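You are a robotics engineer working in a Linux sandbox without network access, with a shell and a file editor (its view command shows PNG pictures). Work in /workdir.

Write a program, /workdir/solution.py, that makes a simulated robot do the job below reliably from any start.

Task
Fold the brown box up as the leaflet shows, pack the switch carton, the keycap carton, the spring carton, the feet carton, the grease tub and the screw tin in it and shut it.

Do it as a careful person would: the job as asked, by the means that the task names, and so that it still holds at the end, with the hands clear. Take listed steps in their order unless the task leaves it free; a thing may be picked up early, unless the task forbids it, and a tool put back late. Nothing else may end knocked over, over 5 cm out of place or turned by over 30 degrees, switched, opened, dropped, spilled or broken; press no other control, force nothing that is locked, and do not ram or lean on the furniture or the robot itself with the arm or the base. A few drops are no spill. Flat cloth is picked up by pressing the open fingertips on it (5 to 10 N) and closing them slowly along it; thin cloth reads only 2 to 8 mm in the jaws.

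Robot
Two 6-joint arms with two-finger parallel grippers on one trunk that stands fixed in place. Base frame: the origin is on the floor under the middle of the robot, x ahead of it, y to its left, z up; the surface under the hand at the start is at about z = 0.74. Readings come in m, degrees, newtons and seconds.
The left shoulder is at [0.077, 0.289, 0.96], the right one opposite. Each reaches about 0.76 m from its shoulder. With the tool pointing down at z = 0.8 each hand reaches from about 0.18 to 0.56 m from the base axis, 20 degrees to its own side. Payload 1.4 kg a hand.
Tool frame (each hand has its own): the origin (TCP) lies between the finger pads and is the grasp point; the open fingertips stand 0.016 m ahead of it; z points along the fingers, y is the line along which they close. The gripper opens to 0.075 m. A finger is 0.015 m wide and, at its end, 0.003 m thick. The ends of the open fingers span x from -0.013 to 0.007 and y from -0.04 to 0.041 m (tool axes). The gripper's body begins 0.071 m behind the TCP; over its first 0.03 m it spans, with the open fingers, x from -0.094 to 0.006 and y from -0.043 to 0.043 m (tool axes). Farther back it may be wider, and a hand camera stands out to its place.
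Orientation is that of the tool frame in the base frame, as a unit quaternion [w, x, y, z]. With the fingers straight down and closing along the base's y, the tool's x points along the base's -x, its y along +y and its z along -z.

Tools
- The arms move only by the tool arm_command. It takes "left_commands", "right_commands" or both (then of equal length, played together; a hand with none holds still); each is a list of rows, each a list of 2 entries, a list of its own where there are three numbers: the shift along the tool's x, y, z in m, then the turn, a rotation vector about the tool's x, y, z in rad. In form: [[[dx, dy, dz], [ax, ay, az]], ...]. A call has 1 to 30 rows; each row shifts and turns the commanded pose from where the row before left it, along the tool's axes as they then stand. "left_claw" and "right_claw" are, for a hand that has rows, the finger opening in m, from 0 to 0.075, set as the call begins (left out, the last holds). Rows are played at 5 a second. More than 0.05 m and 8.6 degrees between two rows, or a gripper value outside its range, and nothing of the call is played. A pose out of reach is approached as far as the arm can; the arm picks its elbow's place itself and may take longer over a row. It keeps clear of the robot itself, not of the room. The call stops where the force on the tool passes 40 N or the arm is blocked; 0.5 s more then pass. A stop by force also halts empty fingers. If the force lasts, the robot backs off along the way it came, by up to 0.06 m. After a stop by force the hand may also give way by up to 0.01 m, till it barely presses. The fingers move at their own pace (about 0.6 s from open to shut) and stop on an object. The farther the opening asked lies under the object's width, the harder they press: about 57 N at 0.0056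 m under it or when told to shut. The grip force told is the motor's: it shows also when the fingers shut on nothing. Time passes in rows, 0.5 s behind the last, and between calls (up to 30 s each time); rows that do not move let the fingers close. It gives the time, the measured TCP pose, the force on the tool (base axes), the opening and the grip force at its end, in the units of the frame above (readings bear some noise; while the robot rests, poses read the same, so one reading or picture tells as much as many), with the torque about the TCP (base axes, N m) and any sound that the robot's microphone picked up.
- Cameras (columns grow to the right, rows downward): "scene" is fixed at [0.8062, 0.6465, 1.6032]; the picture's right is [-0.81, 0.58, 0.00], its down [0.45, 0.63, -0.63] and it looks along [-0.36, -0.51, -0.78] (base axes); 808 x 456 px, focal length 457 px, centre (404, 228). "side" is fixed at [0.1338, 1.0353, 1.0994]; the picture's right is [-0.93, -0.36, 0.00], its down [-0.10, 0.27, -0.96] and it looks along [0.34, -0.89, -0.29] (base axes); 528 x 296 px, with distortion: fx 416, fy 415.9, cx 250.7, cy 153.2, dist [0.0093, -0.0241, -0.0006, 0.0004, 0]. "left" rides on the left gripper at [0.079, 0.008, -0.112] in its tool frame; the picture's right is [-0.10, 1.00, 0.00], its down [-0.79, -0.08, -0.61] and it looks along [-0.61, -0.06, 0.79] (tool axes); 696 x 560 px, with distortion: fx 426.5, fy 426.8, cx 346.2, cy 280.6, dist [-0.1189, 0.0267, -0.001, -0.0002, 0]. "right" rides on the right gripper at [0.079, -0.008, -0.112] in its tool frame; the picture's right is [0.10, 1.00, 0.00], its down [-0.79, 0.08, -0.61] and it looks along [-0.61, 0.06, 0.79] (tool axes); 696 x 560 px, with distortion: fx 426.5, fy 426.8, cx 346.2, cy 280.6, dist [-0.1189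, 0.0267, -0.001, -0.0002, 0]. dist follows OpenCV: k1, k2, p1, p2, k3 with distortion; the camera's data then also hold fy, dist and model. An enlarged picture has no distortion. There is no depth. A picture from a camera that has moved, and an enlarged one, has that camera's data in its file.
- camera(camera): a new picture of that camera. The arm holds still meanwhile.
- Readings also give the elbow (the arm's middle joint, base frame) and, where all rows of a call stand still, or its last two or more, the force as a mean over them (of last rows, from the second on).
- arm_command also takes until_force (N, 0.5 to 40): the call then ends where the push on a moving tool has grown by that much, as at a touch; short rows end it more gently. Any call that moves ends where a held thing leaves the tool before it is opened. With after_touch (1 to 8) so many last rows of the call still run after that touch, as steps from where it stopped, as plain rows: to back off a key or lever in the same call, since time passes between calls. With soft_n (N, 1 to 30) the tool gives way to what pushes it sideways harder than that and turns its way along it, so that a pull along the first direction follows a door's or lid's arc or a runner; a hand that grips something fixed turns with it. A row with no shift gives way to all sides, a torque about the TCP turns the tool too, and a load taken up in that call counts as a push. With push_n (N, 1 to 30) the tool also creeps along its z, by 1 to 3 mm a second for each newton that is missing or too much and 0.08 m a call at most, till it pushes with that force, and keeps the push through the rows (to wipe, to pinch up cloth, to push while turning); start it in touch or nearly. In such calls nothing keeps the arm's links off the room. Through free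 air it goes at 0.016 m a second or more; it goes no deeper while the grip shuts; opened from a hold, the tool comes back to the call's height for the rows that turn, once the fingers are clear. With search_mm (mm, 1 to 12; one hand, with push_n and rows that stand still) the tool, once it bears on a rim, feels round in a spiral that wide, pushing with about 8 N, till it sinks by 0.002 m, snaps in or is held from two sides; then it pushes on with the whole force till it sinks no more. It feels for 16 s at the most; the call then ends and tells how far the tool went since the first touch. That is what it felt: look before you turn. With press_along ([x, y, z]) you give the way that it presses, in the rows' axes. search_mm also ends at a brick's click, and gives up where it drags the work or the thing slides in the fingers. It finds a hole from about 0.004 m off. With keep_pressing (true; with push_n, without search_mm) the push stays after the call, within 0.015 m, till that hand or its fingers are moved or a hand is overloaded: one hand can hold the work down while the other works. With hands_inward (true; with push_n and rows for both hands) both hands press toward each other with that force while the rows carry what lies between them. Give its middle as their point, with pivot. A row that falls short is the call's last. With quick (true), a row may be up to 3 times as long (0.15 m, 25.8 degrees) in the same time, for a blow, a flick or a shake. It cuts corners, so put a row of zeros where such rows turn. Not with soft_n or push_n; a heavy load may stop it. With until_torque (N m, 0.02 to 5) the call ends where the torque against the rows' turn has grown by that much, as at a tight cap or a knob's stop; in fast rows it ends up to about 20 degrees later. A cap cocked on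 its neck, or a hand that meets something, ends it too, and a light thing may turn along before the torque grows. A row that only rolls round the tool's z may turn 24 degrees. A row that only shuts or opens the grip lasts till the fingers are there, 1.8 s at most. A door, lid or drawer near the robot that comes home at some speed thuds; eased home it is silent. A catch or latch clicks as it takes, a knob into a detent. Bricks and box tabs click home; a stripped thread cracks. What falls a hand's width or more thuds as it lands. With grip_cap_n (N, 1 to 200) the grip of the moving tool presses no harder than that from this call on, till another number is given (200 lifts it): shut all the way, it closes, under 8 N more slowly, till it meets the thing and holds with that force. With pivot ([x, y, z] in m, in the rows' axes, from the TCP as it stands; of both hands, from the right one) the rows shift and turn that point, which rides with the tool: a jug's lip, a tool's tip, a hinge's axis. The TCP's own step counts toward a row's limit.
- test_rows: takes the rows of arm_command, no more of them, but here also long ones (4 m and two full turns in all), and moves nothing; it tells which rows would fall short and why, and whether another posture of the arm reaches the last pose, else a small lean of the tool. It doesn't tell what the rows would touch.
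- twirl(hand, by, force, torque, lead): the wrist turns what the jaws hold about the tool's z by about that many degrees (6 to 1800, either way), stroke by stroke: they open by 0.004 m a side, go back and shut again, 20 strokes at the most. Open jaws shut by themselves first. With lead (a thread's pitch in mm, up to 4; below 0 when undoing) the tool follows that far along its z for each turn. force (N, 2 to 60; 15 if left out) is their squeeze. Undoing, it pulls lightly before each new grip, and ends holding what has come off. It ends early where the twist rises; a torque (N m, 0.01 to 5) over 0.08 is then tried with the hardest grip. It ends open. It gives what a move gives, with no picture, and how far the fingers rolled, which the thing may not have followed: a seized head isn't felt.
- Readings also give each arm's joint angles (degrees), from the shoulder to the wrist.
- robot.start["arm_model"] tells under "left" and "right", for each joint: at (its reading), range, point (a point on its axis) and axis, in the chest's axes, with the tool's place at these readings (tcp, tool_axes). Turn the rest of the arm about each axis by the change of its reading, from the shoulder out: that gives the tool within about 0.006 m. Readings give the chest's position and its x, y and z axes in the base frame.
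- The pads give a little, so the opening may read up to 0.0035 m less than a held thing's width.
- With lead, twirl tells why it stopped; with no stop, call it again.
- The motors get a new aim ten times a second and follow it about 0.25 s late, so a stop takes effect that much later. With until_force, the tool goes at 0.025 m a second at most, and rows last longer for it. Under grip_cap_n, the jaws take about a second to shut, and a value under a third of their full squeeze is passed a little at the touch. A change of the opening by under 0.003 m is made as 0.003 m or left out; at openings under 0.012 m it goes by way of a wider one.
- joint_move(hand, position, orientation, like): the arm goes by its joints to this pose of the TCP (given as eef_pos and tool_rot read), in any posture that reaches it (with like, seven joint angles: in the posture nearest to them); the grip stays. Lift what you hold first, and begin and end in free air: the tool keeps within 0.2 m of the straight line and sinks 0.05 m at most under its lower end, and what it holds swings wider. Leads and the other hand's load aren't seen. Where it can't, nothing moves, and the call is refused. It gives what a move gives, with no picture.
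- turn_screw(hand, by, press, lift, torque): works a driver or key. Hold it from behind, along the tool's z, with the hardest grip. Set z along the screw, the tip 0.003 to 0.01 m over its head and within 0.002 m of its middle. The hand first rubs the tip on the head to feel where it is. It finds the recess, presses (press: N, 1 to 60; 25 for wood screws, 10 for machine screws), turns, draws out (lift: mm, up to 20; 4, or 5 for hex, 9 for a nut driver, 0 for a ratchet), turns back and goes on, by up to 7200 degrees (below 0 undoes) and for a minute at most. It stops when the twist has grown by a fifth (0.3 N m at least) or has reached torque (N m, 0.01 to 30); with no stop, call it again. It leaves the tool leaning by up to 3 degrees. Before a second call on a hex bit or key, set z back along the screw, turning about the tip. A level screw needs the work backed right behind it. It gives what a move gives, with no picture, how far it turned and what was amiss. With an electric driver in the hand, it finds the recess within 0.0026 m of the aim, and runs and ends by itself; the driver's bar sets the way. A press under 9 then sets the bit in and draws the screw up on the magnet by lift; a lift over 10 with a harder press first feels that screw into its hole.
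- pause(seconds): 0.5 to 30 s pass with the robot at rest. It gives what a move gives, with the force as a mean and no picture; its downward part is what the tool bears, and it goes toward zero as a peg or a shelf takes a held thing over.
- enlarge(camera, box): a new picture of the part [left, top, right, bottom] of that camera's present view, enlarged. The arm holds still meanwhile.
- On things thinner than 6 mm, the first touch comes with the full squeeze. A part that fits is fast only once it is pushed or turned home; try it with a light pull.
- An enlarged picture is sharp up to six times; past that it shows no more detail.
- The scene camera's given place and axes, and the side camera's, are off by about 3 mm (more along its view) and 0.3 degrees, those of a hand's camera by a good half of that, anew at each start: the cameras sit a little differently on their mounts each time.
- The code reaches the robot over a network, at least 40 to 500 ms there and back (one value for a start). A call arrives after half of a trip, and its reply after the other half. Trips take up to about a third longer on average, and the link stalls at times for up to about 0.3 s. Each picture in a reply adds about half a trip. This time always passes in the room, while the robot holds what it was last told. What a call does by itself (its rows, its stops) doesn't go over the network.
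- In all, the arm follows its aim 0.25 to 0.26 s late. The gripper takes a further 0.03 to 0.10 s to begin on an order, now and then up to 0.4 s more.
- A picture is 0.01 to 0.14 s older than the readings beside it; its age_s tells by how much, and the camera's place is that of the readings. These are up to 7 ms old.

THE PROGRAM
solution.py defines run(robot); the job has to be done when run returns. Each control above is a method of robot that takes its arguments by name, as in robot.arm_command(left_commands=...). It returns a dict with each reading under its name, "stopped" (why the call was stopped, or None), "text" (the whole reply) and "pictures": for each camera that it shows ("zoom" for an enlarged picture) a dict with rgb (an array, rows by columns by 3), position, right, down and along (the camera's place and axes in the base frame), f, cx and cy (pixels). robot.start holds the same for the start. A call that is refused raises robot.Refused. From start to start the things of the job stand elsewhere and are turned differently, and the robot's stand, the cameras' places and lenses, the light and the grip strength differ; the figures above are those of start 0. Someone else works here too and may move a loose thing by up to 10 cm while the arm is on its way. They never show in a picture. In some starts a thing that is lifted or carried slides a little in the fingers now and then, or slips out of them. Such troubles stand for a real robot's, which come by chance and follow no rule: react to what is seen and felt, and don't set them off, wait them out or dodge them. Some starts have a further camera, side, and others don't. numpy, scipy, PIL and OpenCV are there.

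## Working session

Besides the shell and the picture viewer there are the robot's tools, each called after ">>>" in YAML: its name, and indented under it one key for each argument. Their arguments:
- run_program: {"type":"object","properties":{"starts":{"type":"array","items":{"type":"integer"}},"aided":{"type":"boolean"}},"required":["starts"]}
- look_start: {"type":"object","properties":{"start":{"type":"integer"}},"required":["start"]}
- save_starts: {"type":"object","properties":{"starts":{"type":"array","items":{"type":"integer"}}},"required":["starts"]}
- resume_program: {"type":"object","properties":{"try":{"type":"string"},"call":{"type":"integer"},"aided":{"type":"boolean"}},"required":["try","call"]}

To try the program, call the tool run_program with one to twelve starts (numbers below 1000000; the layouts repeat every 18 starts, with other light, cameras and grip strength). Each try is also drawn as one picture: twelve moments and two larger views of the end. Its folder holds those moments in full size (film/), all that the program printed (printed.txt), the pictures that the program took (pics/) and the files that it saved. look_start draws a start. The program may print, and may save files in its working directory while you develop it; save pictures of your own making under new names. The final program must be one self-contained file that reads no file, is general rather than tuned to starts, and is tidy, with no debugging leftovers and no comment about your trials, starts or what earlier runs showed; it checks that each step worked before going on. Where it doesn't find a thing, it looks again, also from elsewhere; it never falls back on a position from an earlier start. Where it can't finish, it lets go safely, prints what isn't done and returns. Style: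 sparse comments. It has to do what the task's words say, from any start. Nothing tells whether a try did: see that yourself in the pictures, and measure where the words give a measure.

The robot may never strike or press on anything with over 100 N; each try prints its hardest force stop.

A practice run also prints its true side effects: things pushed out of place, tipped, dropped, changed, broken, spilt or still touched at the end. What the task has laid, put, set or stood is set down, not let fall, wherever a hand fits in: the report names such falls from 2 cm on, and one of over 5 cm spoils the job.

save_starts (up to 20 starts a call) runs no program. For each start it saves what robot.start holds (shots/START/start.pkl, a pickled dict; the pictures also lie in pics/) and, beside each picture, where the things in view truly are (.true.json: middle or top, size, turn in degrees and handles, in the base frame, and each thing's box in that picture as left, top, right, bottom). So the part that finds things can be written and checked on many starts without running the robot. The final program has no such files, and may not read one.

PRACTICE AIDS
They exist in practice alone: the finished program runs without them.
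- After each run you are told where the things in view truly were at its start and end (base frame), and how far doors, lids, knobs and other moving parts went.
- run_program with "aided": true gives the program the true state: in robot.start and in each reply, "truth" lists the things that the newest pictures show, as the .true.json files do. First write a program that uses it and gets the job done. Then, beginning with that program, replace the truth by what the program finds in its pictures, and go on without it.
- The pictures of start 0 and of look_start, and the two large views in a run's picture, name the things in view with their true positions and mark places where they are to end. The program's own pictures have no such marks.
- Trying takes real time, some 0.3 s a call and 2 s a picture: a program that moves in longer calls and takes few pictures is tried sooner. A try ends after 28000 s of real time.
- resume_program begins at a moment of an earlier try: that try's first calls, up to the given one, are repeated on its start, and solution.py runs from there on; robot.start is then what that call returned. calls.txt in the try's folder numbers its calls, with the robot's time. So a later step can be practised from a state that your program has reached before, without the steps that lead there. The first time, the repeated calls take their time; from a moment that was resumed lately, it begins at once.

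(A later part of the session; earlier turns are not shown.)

```bash
cd /workdir && wc -l kin.py see.py things.py act.py job.py fold.py pack.py devvis.py dev.py dry.py d.py && cat fold.py
```

```text
   132 kin.py
   449 see.py
   135 things.py
   303 act.py
   367 job.py
   595 fold.py
   234 pack.py
    39 devvis.py
   107 dev.py
    86 dry.py
     5 d.py
  2452 total


# ---------------------------------------------------------------- folding

WALLED = {"near": 90, "far": 90, "front": 90, "rim": 82, "inner": 98, "near front ear": 90, "far front ear": 90}
STATIONS = {"near side": (0.385, 0.215, 22), "ears": (0.388, 0.21, -10), "front": (0.385, 0.19, -6), "roll": (0.39, 0.115, 1),
            "near wing": (0.42, 0.105, 12), "far wing": (0.375, 0.125, 50), "packing": (0.385, 0.1, -4)}
CRADLE = 0.068
EDGE = 0.274


def stationed(box, station):
    return box.but(zip(PLACE, STATIONS[station] + (0, 0, 0)))


def apart(a, b):
    """About how far a corner of the base lies from its place in another state."""
    return math.hypot(a["x"] - b["x"], a["y"] - b["y"]) + 0.13 * math.radians(abs(a["yaw"] - b["yaw"]))


def blend(a, b, u):
    return a.but({key: a[key] + u * (b[key] - a[key]) for key in a})


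def tipped(box, degrees, hinge="back"):
    """The box tipped about a crease so that its front rises, or for less than 0 about its front crease."""
    rise = PANELS[hinge][1][1] * math.sin(math.radians(abs(degrees)))
    return box.but({hinge: box[hinge] + max(degrees, 0)}, roll=-degrees, z=rise)


def bent(box, name, by):
    """The box with a panel turned further; creases in a row share the turn."""
    names = lineage(name)[:-1] if name in ("inner", "tuck") else [name]
    return box.but({name: box[name] + by / len(names) for name in names})


def face(box, name, r, off=0.0):
    """The point of a panel's outer face r (mm) from the middle of its crease, or off (mm) outside it."""
    return apply(crease(box, name), (polar(r, box[name]) + polar(1.5 + off, box[name] - 90)) / 1000)


class Grasp:
    """A hand's hold on a panel by its faces: r from the crease, along it, slanting toward its end."""

    def __init__(self, name, r, along, slant, flip, inset=0.0):
        self.name, self.r, self.along, self.slant, self.flip, self.inset = name, r, along, slant, flip, inset

    def like(self, box, T, inset):
        """This hold with the hand turned as at pose T."""
        grasps = [Grasp(self.name, self.r, self.along, slant, flip, inset) for slant in range(-30, 31, 5) for flip in (1, -1)]
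        return max(grasps, key=lambda grasp: np.trace(grasp.tool(box)[:3, :3].T @ T[:3, :3]))

    def __repr__(self):
        return str((self.r, self.along, self.slant, self.flip))

    def tool(self, box, back=0.0, aside=0.0):
        degrees = box[self.name]
        return crease(box, self.name) @ at(polar(self.r, degrees, self.along) + polar(aside - self.inset, degrees - 90),
                                           astride(degrees, self.flip * self.slant, self.flip), TIP + EZ * back / 1000)


def wall_grasps(name):
    r, inset = (22, 3.5) if name == "front" else (33, 0.0)
    return [(0.1 * abs(slant) + 0.03 * abs(along), Grasp(name, r, along, slant, flip, inset))
            for along in (0, -25, 25, -45, 45) for slant in (0, 10, -10, 20, -20, 30, -30) for flip in (1, -1)]


class Folder(Worker):
    def __init__(self, robot):
        super().__init__(robot)
        self.holds = {}

    def inland(self, along=0.0):
        """How far a point of the near crease lies from the table's edge, in mm."""
        scene = self.rig.fixed["scene"]
        return 1000 * (apply(scene.told @ inv(scene.T) @ crease(self.box, "near"), along / 1000 * EY)[0] - EDGE)

    def drag(self):
        """Presses the shut left fingers on the flat base and slides the blank till its near side juts over the table's edge."""
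        rig, arm = self.rig, self.left
        for _ in range(6):
            if abs(self.inland() - 19) < 7:
                return
            shift = np.array([(19 - self.inland()) / 1000, max(0.2 - self.box["y"], 0), 0])

            def tool(way, lift=0.0):
                return self.box.frame @ at((way[0], 50, 1.5 + lift), leaning(0, 0, way[1]))

            options = [(-0.1 * way[0], arm, way, [(tool(way, lift), 0, self.box) for lift in (0, 40)] + [(shifted(tool(way), shift), 0, self.box)])
                       for way in itertools.product((0, -30, -60), range(0, 360, 30))]
            way = self.choose(options, ("base", "near", "table"), "the base")[1]
            arm.contact = TIP
            self.travel(arm, tool(way, 40), 0.0)
            rig.move(arm, tool(way, 8), tool(way), step=0.008)
            rig.press(arm, -11 * EZ, 4)
            rig.press(arm, 4.7 * unit(shift) - 11 * EZ, 3)
            rig.move(arm, shifted(tool(way), 1.1 * shift), step=0.008)
            state(self, arm)
            rig.press(arm, -11 * EZ, 3)
            rig.press(arm, 0 * EZ, 3)
            rig.move(arm, shifted(arm.goal, 0.04 * EZ), step=0.015)
            self.box = self.box.but(x=self.box["x"] + shift[0], y=self.box["y"] + shift[1])
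            self.look(arm, x=0.015, y=0.015, yaw=5)
        raise Trouble("the blank doesn't slide")

    def hook(self):
        """With the near side jutting over the table's edge, one fingertip bears on its crease while the other lifts it from below."""
        rig, arm, rest = self.rig, self.left, max(self.box["near"], 0.0)
        first = 72 + rest

        def tool(way, opening, degrees, lift=0.0):
            along, lean, flip = way[:3]
            return crease(self.box, "near") @ at((-3, along, 1.5 + lift), astride(degrees, lean, flip), corner(lean, -flip * opening / 2))

        options = [(0.2 * abs(way[1]) + abs(self.inland(way[0]) - 19) - 0.5 * way[3], arm, way,
                    [(tool(way, 66, first, 30), 0.066, self.box), (tool(way, 54, 90 + way[3]), 0.054, self.box.but(near=way[3] + 18))])
                   for way in itertools.product(range(-60, 61, 15), (0, 10, -10, 20, -20, 30), (1, -1), (50, 46, 42, 37))
                   if 8 < self.inland(way[0]) < 30]
        way = self.choose(options, ("near", "base", "table"), "the near side's edge")[1]
        arm.contact = corner(way[1], -way[2] * 33)
        self.approach(arm, lambda: (tool(way, 66, first, 50), 0.066), near=3)
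        rig.move(arm, tool(way, 66, first, 7), step=0.012)
        rig.settle(arm)
        rig.move(arm, tool(way, 66, first), step=0.003)
        rig.press(arm, -9 * EZ, 4)
        tilt(self, arm, "near")
        rig.play({arm: [tool(way, 53, first)] * 7}, {arm: 0.0}, grip_cap_n=4)
        shut = 1000 * arm.opening
        arm.contact = corner(way[1], -way[2] * shut / 2)
        tilt(self, arm, "near"); snap(self, 'shut')
        for degrees in np.linspace(first, 90 + way[3], 4)[1:]:
            rig.move(arm, tool(way, shut, degrees), degrees=3, claw=0.0)
            tilt(self, arm, "near"); snap(self, f'{degrees:.0f}')
        self.pause(14)
        tilt(self, arm, "near")
        self.box["near"] = settled(rest, way[3] + 18, 14)
        rig.move(arm, tool(way, shut, 100), degrees=4)
        rig.play({arm: [tool(way, 72, 100)] * 3}, {arm: 0.072}, grip_cap_n=200)
        rig.press(arm, 0 * EZ, 4)
        rig.move(arm, tool(way, 72, 100, 10), tool(way, 72, 95, 55), step=0.015)
        self.look(arm, near=8)

    def grips(self, arm):
        return arm.opening > 0.001 and self.rig.reply[arm.name + "_grasp_force"] > 0.8

    def pinch(self, grasps, plans, aheads=(0,), arms=None, spots=None, avoid=None, also=()):
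        """Takes a panel by its faces, so that one of the plans (cost, states of the box) can follow.

        grasps holds (cost, grasp); the hand may come at a low panel steeper, by one of aheads (degrees).
        With spots, the other hand first holds the box down at one of them."""
        rig, name = self.rig, grasps[0][1].name

        def onset(grasp, ahead, back):
            turned, sine = self.box.but({name: self.box[name] + ahead}), math.sin(math.radians(ahead))
            if abs(grasp.slant) > 50:
                return shifted(grasp.tool(turned, back), -self.box.panels()[name][:3, 2] * grasp.r * sine / 1000), 0.024 + 0.0004 * ahead
            return grasp.tool(turned, back, 0.5 * (grasp.r + width(name)) * sine), 0.024 + 0.0004 * ahead

        options = [(cost + more + 0.25 * ahead, arm, (grasp, ahead, plan),
                    [onset(grasp, ahead, back) + (self.box,) for back in (40, 0)] + [(grasp.tool(box), CARD, box) for box in plan])
                   for arm in arms or (self.left, self.right) for cost, grasp in grasps for more, plan in plans for ahead in aheads]
        if grasps[0][1].inset:
            also = ("rim", "inner", "near front ear", "far front ear")
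        arm, (grasp, ahead, plan) = self.choose(options, (name,) + also, f"the {name} panel", [] if spots else avoid)
        if spots:
            poses = [onset(grasp, ahead, back)[0] for back in (40, 0)] + [grasp.tool(box, back) for box in plan for back in (0, 45)]
            self.weigh(self.other(arm), spots, 9, arm.hull(poses) + arm.hull())
        arm.contact = TIP
        self.approach(arm, lambda: onset(grasp, ahead, 40), **{name: 3})
        rig.move(arm, onset(grasp, ahead, 0)[0], step=0.012)
        self.box = bent(self.box, name, ahead)
        shut = grasp.tool(self.box)
        self.holds[arm] = grasp
        rig.play({arm: line(arm.goal, shut, 0.008) + [shut] * 3}, {arm: 0.0}, grip_cap_n=200)
        state(self, arm)
        self.check_holds()
        return arm, plan

    def check_holds(self):
        for arm, grasp in self.holds.items():
            if not self.grips(arm) or arm.opening > 0.007 + 0.002 * grasp.inset:
                raise Trouble(f"the {arm.name} hand has no hold on the {grasp.name} panel")

    def steer(self, arms, box, pushes=None, step=0.01, degrees=4.0):
        """Brings the box to a new state by the panels that these arms hold."""
        n = 2
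        for arm in arms:
            ends = [self.holds[arm].tool(blend(self.box, box, u)) for u in np.linspace(0, 1, 5)]
            n = max(n, math.ceil(sum(len(line(A, B, step / 10, degrees / 10)) for A, B in zip(ends[:-1], ends[1:])) / 10))
        states = [blend(self.box, box, (i + 1) / n) for i in range(n)]
        self.rig.play({arm: list(map(self.holds[arm].tool, states)) for arm in arms}, {}, pushes)
        self.box = Box(box)
        self.check_holds()

    def release(self, arm):
        self.rig.press(arm, 0 * EZ, 4)
        self.rig.grip(arm, 0.026 + 0.002 * self.holds.pop(arm).inset)
        self.withdraw(arm)

    def carry(self, arm, station):
        goal = stationed(self.box, station)
        if apart(self.box, goal) > 0.01:
            self.rig.press(arm, 0 * EZ, 4)
            self.steer([arm], goal, step=0.006, degrees=2)
            self.look()

    def bring(self, station, within=0.015):
        """Draws the box to a station by whichever wall a hand gets at."""
        walls = ["front"] if "front" in self.locked else []
        walls += [name for name in ("near", "far") if self.box[name] > 65]
        for _ in range(3):
            goal = stationed(self.box, station)
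            if apart(self.box, goal) < within:
                return
            plans = [(40 * (1 - part), [blend(self.box, goal, u * part) for u in (0.5, 1)]) for part in (1, 0.5)]
            for name in walls:
                with contextlib.suppress(NoWay):
                    arm, plan = self.pinch(wall_grasps(name), plans)
                    break
            else:
                raise NoWay("no hand gets at the box")
            self.steer([arm], self.box.but({key: plan[1][key] for key in PLACE}), step=0.006, degrees=2)
            self.release(arm)
            self.look(arm)
            self.rest(arm)

    def hold(self, arm, station, force=10):
        """The arm holds the box down at a station: the left by the near side, the right by the finished front wall."""
        if arm not in self.holds:
            self.bring(station, 0.06)
            if arm is self.left:
                back = np.sign(crease(self.box, "near")[:3, 1] @ self.box.frame[:3, 1])
                grasps = [(0.2 * (20 - slant), Grasp("near", 33, 40 * back, -slant * back, flip)) for slant in (20, 10, 0) for flip in (1, -1)]
                states = [tipped(stationed(self.box, station), 21, "lid"), stationed(self.box, "roll")]
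            else:
                grasps = wall_grasps("front")
                states = [tipped(stationed(self.box, station), -16)] + [stationed(self.box, name) for name in ("near wing", "far wing", "packing")]
            self.pinch(grasps, [(0, states)], arms=[arm])
        self.carry(arm, station)
        self.rig.press(arm, -force * EZ, 4)

    def overbend(self, arm, name, to):
        """Holds a pinched panel far over till its crease has given, and brings it back to where it will stay."""
        rest = self.box[name]
        self.steer([arm], self.box.but({name: to}), {arm: 0 * EZ}, degrees=3)
        snap(self, f'{name} {to}', 1000 * apply(inv(self.box.frame), arm.now[:3, 3]), 0.3); state(self, arm)
        self.pause(18)
        self.steer([arm], self.box.but({name: settled(min(rest, 90), to, 99)}), degrees=6)

    def lever(self):
        """The left hand tips the blank, so that the right can take the flat far side by its front ear and turn it up."""
        left, right, ear = self.left, self.right, "far front ear"
        self.hold(left, "ears", 0)
        flat = self.box
        self.steer([left], tipped(flat, 21, "lid"), degrees=2)
        self.look(roll=3, pitch=2, z=0.004, front=3, back=3, lid=3, far=3, **{ear: 3})
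        grasps = [(0.1 * abs(slant + 10), Grasp(ear, 38, 0, slant, flip)) for slant in range(-30, 11, 5) for flip in (1, -1)]
        plans = [(0.5 * (85 - to) + 0.1 * by, [self.box.but({ear: by}, far=a) for a in (to / 2, to)]) for to in (85, 75, 65) for by in (10, 25)]
        up = self.pinch(grasps, plans, (10, 20, 30), [right])[1][-1]
        self.steer([right], self.box.but({ear: up[ear]}, far=up["far"]), degrees=3)
        snap(self, 'far up', size=0.4); state(self, left); state(self, right)
        self.pause(12)
        self.steer([right], self.box.but({ear: settled(0, up[ear], 99)}, far=settled(0, up["far"], 14)))
        self.release(right)
        self.rest(right)
        self.steer([left], self.box.but({key: flat[key] for key in PLACE}, back=0, lid=5), degrees=3)
        self.release(left)
        self.look(left, far=8, lid=5, **{ear: 5})

    def side(self, name):
        """Raises a side wall and bends it over so far that it stays upright."""
        for _ in range(8):
            rest = self.box[name]
            if rest > 83:
                return
            upright = self.box.but({name: 90})
            placed = stationed(upright, "near side" if name == "near" else "ears")
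            plans = [(1.5 * (153 - to), [upright, blend(upright, placed, 0.5)] + [placed.but({name: a}) for a in (90, 120, to)])
                     for to in (153, 150, 146)]
            try:
                if rest < 25:
                    raise NoWay("too low to pinch")
                arm, plan = self.pinch(wall_grasps(name), plans, (5, 15, 25, 32) if rest < 70 else (0,), [self.left])
< truncated lines 297-343 >
...es:
                if self.weight is None or name == names[0]:
                    self.rest(self.left)
                up = np.sign(crease(self.box, name)[2, 1])
                grasps = [(0.2 * abs(lean), Grasp(name, r, 8 * up, -up * (90 + lean), flip))
                          for r in (38, 33) for lean in (0, 10, -10, -20, -30) for flip in (1, -1)]
                self.bend(name, grasps, 83, (152, 148, 144), spots=[("inner", across * x, -172) for x in (75, 40, 0)])
        self.rest(self.left)
        self.rest(self.right)

    def front(self):
        """The left hand tips the box so that the right can take the flat front by its faces and raise it."""
        rig, left, right = self.rig, self.left, self.right
        if self.box["front"] > 30:
            return
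        self.hold(left, "front", 0)
        flat = self.box
        self.steer([left], tipped(flat, 14), {left: 1.0 * EZ}, degrees=2)
        self.look(roll=3, pitch=2, z=0.004, front=2, back=3)
        flat = flat.but({key: self.box[key] for key in ("x", "y", "yaw")})
        grasps = [(0.1 * abs(slant) + 0.05 * abs(along), Grasp("inner", 30, along, slant, flip))
                  for along in (0, -20, 20, -40, 40) for slant in (0, 15, -15, 30, -30) for flip in (1, -1)]
        plans = [(-1.0 * less, [flat.but(front=40, rim=3, inner=7), flat.but(front=90, inner=less)]) for less in (0, -6, -12, -18)]
        half, up = self.pinch(grasps, plans, (20, 27, 34), [right])[1]
        right.contact = TIP + 0.037 * EZ
        self.steer([left, right], half, {left: -12 * EZ, right: 3 * half.panels()["front"][:3, 2]})
        for u in np.minimum(np.arange(1, 33) / 18, 1):
            box = blend(half, up, u)
            rig.track(right, self.holds[right].tool(box), [(box.panels()["front"][:3, 2], 0, 7)], share=0.4)
        self.box = up
        snap(self, 'front up', size=0.4); state(self, left); state(self, right)
        self.steer([right], up.but(front=settled(0, 90, 99)), {right: 0 * EZ, left: -12 * EZ})
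        right.contact = TIP
        self.release(right)
        self.rest(right)
        self.look(front=8, rim=3, inner=8)
        if self.box["front"] < 30:
            raise Trouble("the front wall won't stay up")

    def roll(self):
        """A finger rolls the inner wall over the ears, with the other finger behind the front wall."""
        rig, arm = self.rig, self.right

        def begin():
            return self.box["front"] + self.box["rim"] + self.box["inner"]

        def shape(slope):
            front, rim = (np.interp(slope, (min(begin(), 114), 115, 165, 180, 225, 270), values) for values in (
                (self.box["front"], 90, 90, 86, 88, 90), (self.box["rim"], 14, 58, 70, 85, 90)))
            return self.box.but(front=front, rim=rim, inner=slope - front - rim)

        def hand(slope):
            return [np.interp(slope, (50, 130, 180, 200, 225, 240), values) for values in (
                (42, 30, 22, 18, 7, 0), (27, 27, 29, 30, 35, 39), (0.01, 0.05, 0.05, 0.045, 0.037, 0.031))]

        def tool(way, slope, back=0.0):
            (along, slant, flip), (lean, r, opening), box = way, hand(slope), shape(slope)
            point = polar(r, box["inner"], along) + polar(1.5 + back, box["inner"] - 90)
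            R = box.frame[:3, :3] @ rot(EX, lean) @ rot(EY, slant) @ frame(-EZ, flip * EY)
            return at(1000 * apply(crease(box, "inner"), point / 1000), R, TIP + EY * flip * opening / 2)

        options = [(0.1 * abs(way[1]) + 0.05 * abs(way[0]), arm, way,
                    [(tool(way, slope), hand(slope)[2], shape(slope)) for slope in (begin(), 115, 165, 200, 240)])
                   for way in itertools.product((0, -15, 15, 30), (0, -10, 10, -20), (1, -1))]
        way = self.choose(options, ("front", "rim", "inner", "near front ear", "far front ear"), "the inner wall")[1]
        self.approach(arm, lambda: (tool(way, begin(), 20) @ pose(-0.02 * EZ), hand(begin())[2]), front=3, rim=3, inner=3)
        rig.move(arm, tool(way, begin(), 12), tool(way, begin(), 4), step=0.008)
        inward = self.box.frame[:3, 1]
        for slope in np.r_[np.arange(begin() + 5, 163, 5.5), np.arange(165, 241, 3.75)]:
            least, most = (np.interp(slope, (130, 160, 175, 230), values) for values in ((0, 0, -2, -2), (2, 1, 0, 1)))
            arm.contact = TIP + EY * way[2] * arm.opening / 2
            rig.track(arm, tool(way, slope), [(inward, least, most), (EZ, -8 if slope < 222 else -3, 2)], hand(slope)[2], 0.4)
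            if slope in (195,): state(self, arm); snap(self, f'{slope:.0f}', (0, -70, 30), 0.25)
        self.box = shape(270)
        return Grasp("front", 17, way[0] * crease(self.box, "front")[:3, 1] @ self.box.frame[:3, 0], 0, 1).like(self.box, arm.goal, 3.5)

    def lock(self, grasp):
        """Squeezes the inner wall over the base, then lets it sink till its tabs click into their slots."""
        rig, arm = self.rig, self.right
        arm.contact, rig.clicks = TIP, 0
        for pull in (3, 6, 9):
            rig.play({arm: [grasp.tool(self.box, 0, -9)] * 2}, pushes={arm: pull * EZ})
            rig.play({arm: [grasp.tool(self.box, 0, -4)] + [grasp.tool(self.box)] * 4}, {arm: 0.0}, grip_cap_n=200)
            state(self, arm)
            if arm.opening < 0.0125:
                break
            rig.grip(arm, 0.028)
        for _ in range(3):
            rig.press(arm, 0 * EZ)
            rig.grip(arm, 0.0, 6, grip_cap_n=10)
            rig.press(arm, -18 * EZ, 4)
            rig.grip(arm, 0.0, 2, grip_cap_n=200)
            state(self, arm); snap(self, 'down', (0, -70, 30), 0.25)
            if rig.clicks >= 2:
                break
        self.holds[arm] = grasp

    def wall(self):
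        """Makes the double front wall."""
        self.front()
        self.hold(self.left, "roll")
        self.lock(self.roll())
        for arm in (self.right, self.left):
            self.release(arm)
            self.rest(arm)
        self.box.update(WALLED)
        if self.rig.clicks < 2:
            self.look(front=15, rim=15, inner=15)
            if self.box["front"] + self.box["rim"] + self.box["inner"] < 262:
                raise Trouble("the tabs are not in their slots")
            self.box.update(WALLED)
        self.locked.update(WALLED)
        self.look()

    def back(self):
        """The right hand tips the box by its front wall, so that the left can take the flat lid by its tuck and raise it."""
        left, right = self.left, self.right
        if self.box["back"] + self.box["lid"] > 45:
            return
        self.hold(right, "roll", 2)
        flat = self.box
        self.steer([right], tipped(flat, -16), degrees=2)
        self.look(roll=3, pitch=2, z=0.004, back=3, lid=3, tuck=3)
        flat = flat.but({key: self.box[key] for key in ("x", "y", "yaw")})
        grasps = [(0.1 * abs(slant) + 0.05 * abs(along), Grasp("tuck", 24, along, slant, flip))
                  for along in (0, -25, 25, -50, 50) for slant in (0, 15, -15, 30, -30, 45, -45) for flip in (1, -1)]
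        plans = [(90 - to, [flat.but(back=35, lid=8, tuck=6), flat.but(back=to, lid=12, tuck=8), flat.but(back=42, lid=to - 22, tuck=4)])
                 for to in (88, 82, 76)]
        avoid = right.hull([right.goal, self.holds[right].tool(flat)])
        half, up, bowed = self.pinch(grasps, plans, (10, 17, 24, 31), [left], avoid=avoid)[1]
        self.steer([left, right], half, {right: -10 * EZ, left: half.panels()["back"][:3, :3] @ (0, 1.5, 0.8)})
        self.steer([left], up, {left: up.panels()["back"][:3, :3] @ (0, 2, 0.7)})
        self.pause(14)
        snap(self, 'back up', (0, 100, 50), 0.5); state(self, left); state(self, right)
        self.steer([left], bowed, {left: bowed.panels()["lid"][:3, :3] @ (0, -3, 0.8)})
        self.pause(14)
        self.steer([left], up.but(back=settled(0, up["back"], 99) - 10, lid=settled(0, bowed["lid"], 99) - 3, tuck=2), {left: 0 * EZ})
        self.release(left)
        self.rest(left)
        self.look(back=8, lid=8, tuck=4)
        if self.box["back"] + self.box["lid"] < 45:
            raise Trouble("the lid won't stay up")

    def wings(self):
        for name in ("near wing", "far wing"):
            if name not in self.locked:
                self.hold(self.right, name)
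                top = np.sign(crease(self.box, name)[:3, 1] @ self.box.panels()["lid"][:3, 1])
                grasps = [(0.3 * abs(slant - 75), Grasp(name, 36, 62 * top, -slant * top, top)) for slant in range(65, 101, 5)]
                self.bend(name, grasps, 86, (160, 155, 150), (0, 15, 30, 38, 45), dict(tuck=-30), also=("lid", "tuck"))
                self.rest(self.left)

    def tuck(self):
        """Bends the tuck only so far that it will still press on the inner wall and keep the lid shut."""
        if self.box["tuck"] > 50:
            return
        self.hold(self.right, "near wing")
        loose = self.box
        grasps = [(0.1 * abs(slant) + 0.05 * abs(along), Grasp("tuck", 24, along, slant, flip))
                  for along in (0, -25, 25) for slant in (0, 15, -15, 30, -30) for flip in (1, -1)]
        plans = [(0.3 * (35 - slope), [loose.but(back=slope - 10, lid=10, tuck=114), loose.but(tuck=66)]) for slope in (35, 27, 20, 14)]
        arm, (low, free) = self.pinch(grasps, plans, (0, 10, 20), [self.left])
        self.steer([arm], low, degrees=3)
        snap(self, 'tuck', (0, 150, 50), 0.5); state(self, arm)
        self.pause(14)
        self.steer([arm], free, degrees=4)
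        self.release(arm)
        self.rest(arm)
        self.look(back=8, lid=8, tuck=8)
        if self.box["tuck"] < 50:
            raise Trouble("the tuck won't stay folded")

    def poke(self, point, lean, way, opening=0.0):
        """The pose in which the front finger touches a point, leaning toward the box's back; way is slant and flip."""
        R = self.box.frame[:3, :3] @ rot(EX, lean) @ rot(EY, way[0]) @ frame(-EZ, way[1] * EY)
        return at(1000 * point, R, TIP - EY * way[1] * opening / 2)

    def prop(self):
        """The right hand plants its shut fingers on the table against the front, so that the box can't slide that way."""
        arm = self.right

        def tool(way, off):
            return self.poke(apply(self.box.frame, np.array([0, -86 - off, off - 1.5]) / 1000), way[2], way)

        options = [(0.1 * abs(way[0]) + 0.3 * abs(way[2] - 50), arm, way, [(tool(way, off), 0, self.box) for off in (35, 2)])
                   for way in itertools.product((0, 15, -15, 30, -30), (1, -1), (40, 50, 58))]
        way = self.choose(options, ("table", "base", "front"), "the foot of the box")[1]
        arm.contact = TIP
        self.approach(arm, lambda: (tool(way, 35), 0.0))
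        self.rig.move(arm, tool(way, 6), tool(way, 0), step=0.008)
        self.rig.press(arm, -9 * EZ, 4)
        self.weight = arm

    def cradle(self, way, box, off=0.0):
        """The pose with one fingertip on the lid and the other, if the hand can lean that far, behind the back wall."""
        upper = face(box, "lid", 67 - 10 * math.cos(math.radians(box["lid"])), off)
        span = (upper - face(box, "back", 43, off)) @ box.frame[:3, :3]
        return self.poke(upper, -min(way[2], math.degrees(math.atan2(span[2], -span[1]))), way, CRADLE)

    def lower(self):
        """The left hand rights the back wall, then leads the wings in between the sides."""
        rig, arm, loose = self.rig, self.left, self.box
        corners = [loose] + [loose.but(back=max(back, loose["back"]), lid=max(lid, loose["lid"]))
                             for back, lid in ((68, 48), (90, 32), (90, 32), (90, 68), (90, 68))]
        states = [blend(a, b, (i + 1) / n) for a, b, n in zip(corners, corners[1:], (12, 8, 4, 14, 3)) for i in range(n)]
        options = [(0.2 * abs(way[0]) + 0.5 * abs(way[2] - 66), arm, way,
                    [(self.cradle(way, loose, 15), CRADLE, loose)]
                    + [(self.cradle(way, box), CRADLE, box) for box in states[::4] + [loose.but(back=90, lid=90, tuck=90)]])
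                   for way in itertools.product((0, 10, -10, 20, -20, 30, -30), (1, -1), (56, 60, 66))]
        way = self.choose(options, ("lid", "back"), "the lid's back")[1]
        arm.contact = TIP
        self.travel(arm, self.cradle(way, loose, 15), CRADLE)
        rig.move(arm, self.cradle(way, loose), step=0.008)
        for i, box in enumerate(states):
            rig.track(arm, self.cradle(way, box), [(-loose.frame[:3, 1], 0, np.interp(box["lid"], (55, 68), (4, 1))), (EZ, -5, 3)])
            if i in (23,): snap(self, f'lower {i}', (0, 50, 60), 0.3); state(self, arm)
        self.box = states[-1]
        return way

    def insert(self, hold):
        """A right fingertip folds the tuck while the left hand lowers it in behind the inner wall."""
        rig, left, right = self.rig, self.left, self.right
        self.unweigh()

        def tool(way, box, off=0.0):
            return self.poke(face(box, "tuck", 27, off), 45, way)

        def course():
            return self.box.but(lid=68, tuck=112), self.box.but(lid=78, tuck=102)

        options = [(0.1 * abs(way[0]), right, way, [(tool(way, self.box, 25), 0, self.box)] + [(tool(way, box), 0, box) for box in course()])
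                   for way in itertools.product((0, 10, -10, 20, -20), (1, -1))]
        way = self.choose(options, ("tuck", "lid", "rim", "inner", "front"), "the tuck")[1]
        self.approach(right, lambda: (tool(way, self.box, 25), 0.0), lid=4, tuck=4)
        folded, entered = course()
        inward = self.box.frame[:3, 1]
        rig.move(right, tool(way, self.box, 4), step=0.006)
        for a, b, n in ((self.box, folded, 10), (folded, folded, 3), (folded, entered, 6)):
            for u in np.arange(1, n + 1) / n:
                box = blend(a, b, u)
                rig.track(right, tool(way, box), [(inward, 0, 6), (EZ, -3, 2)], share=0.7)
                rig.track(left, self.cradle(hold, box), [(inward, *[inward @ left.push] * 2), (EZ, -9, 2)])
            if a is b: snap(self, 'tucking', (0, -40, 60), 0.25); state(self, right); state(self, left)
        self.box = entered
        rig.play({right: [right.goal] * 4}, pushes={right: 0 * EZ, left: left.push * EZ})
        self.withdraw(right, 0.025)
        for u in np.linspace(0, 1, 8):
            rig.track(left, self.cradle(hold, entered.but(lid=78 + 10 * u)), [(EZ, -10, 2)])
        self.box = entered.but(lid=90, tuck=90)
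        state(self, left)
        self.pause(15)
        rig.press(left, 0 * EZ, 4)
        self.withdraw(left)

    def shut(self):
        if self.box["back"] + self.box["lid"] > 176:
            return
        self.bring("packing", 0.03)
        self.prop()
        self.insert(self.lower())
        self.rest(self.left)
        self.rest(self.right)
        self.pause(10)
        self.look(back=3, lid=10, tuck=4)
        if self.box["back"] + self.box["lid"] < 176:
            raise Trouble("the lid doesn't stay shut")
```

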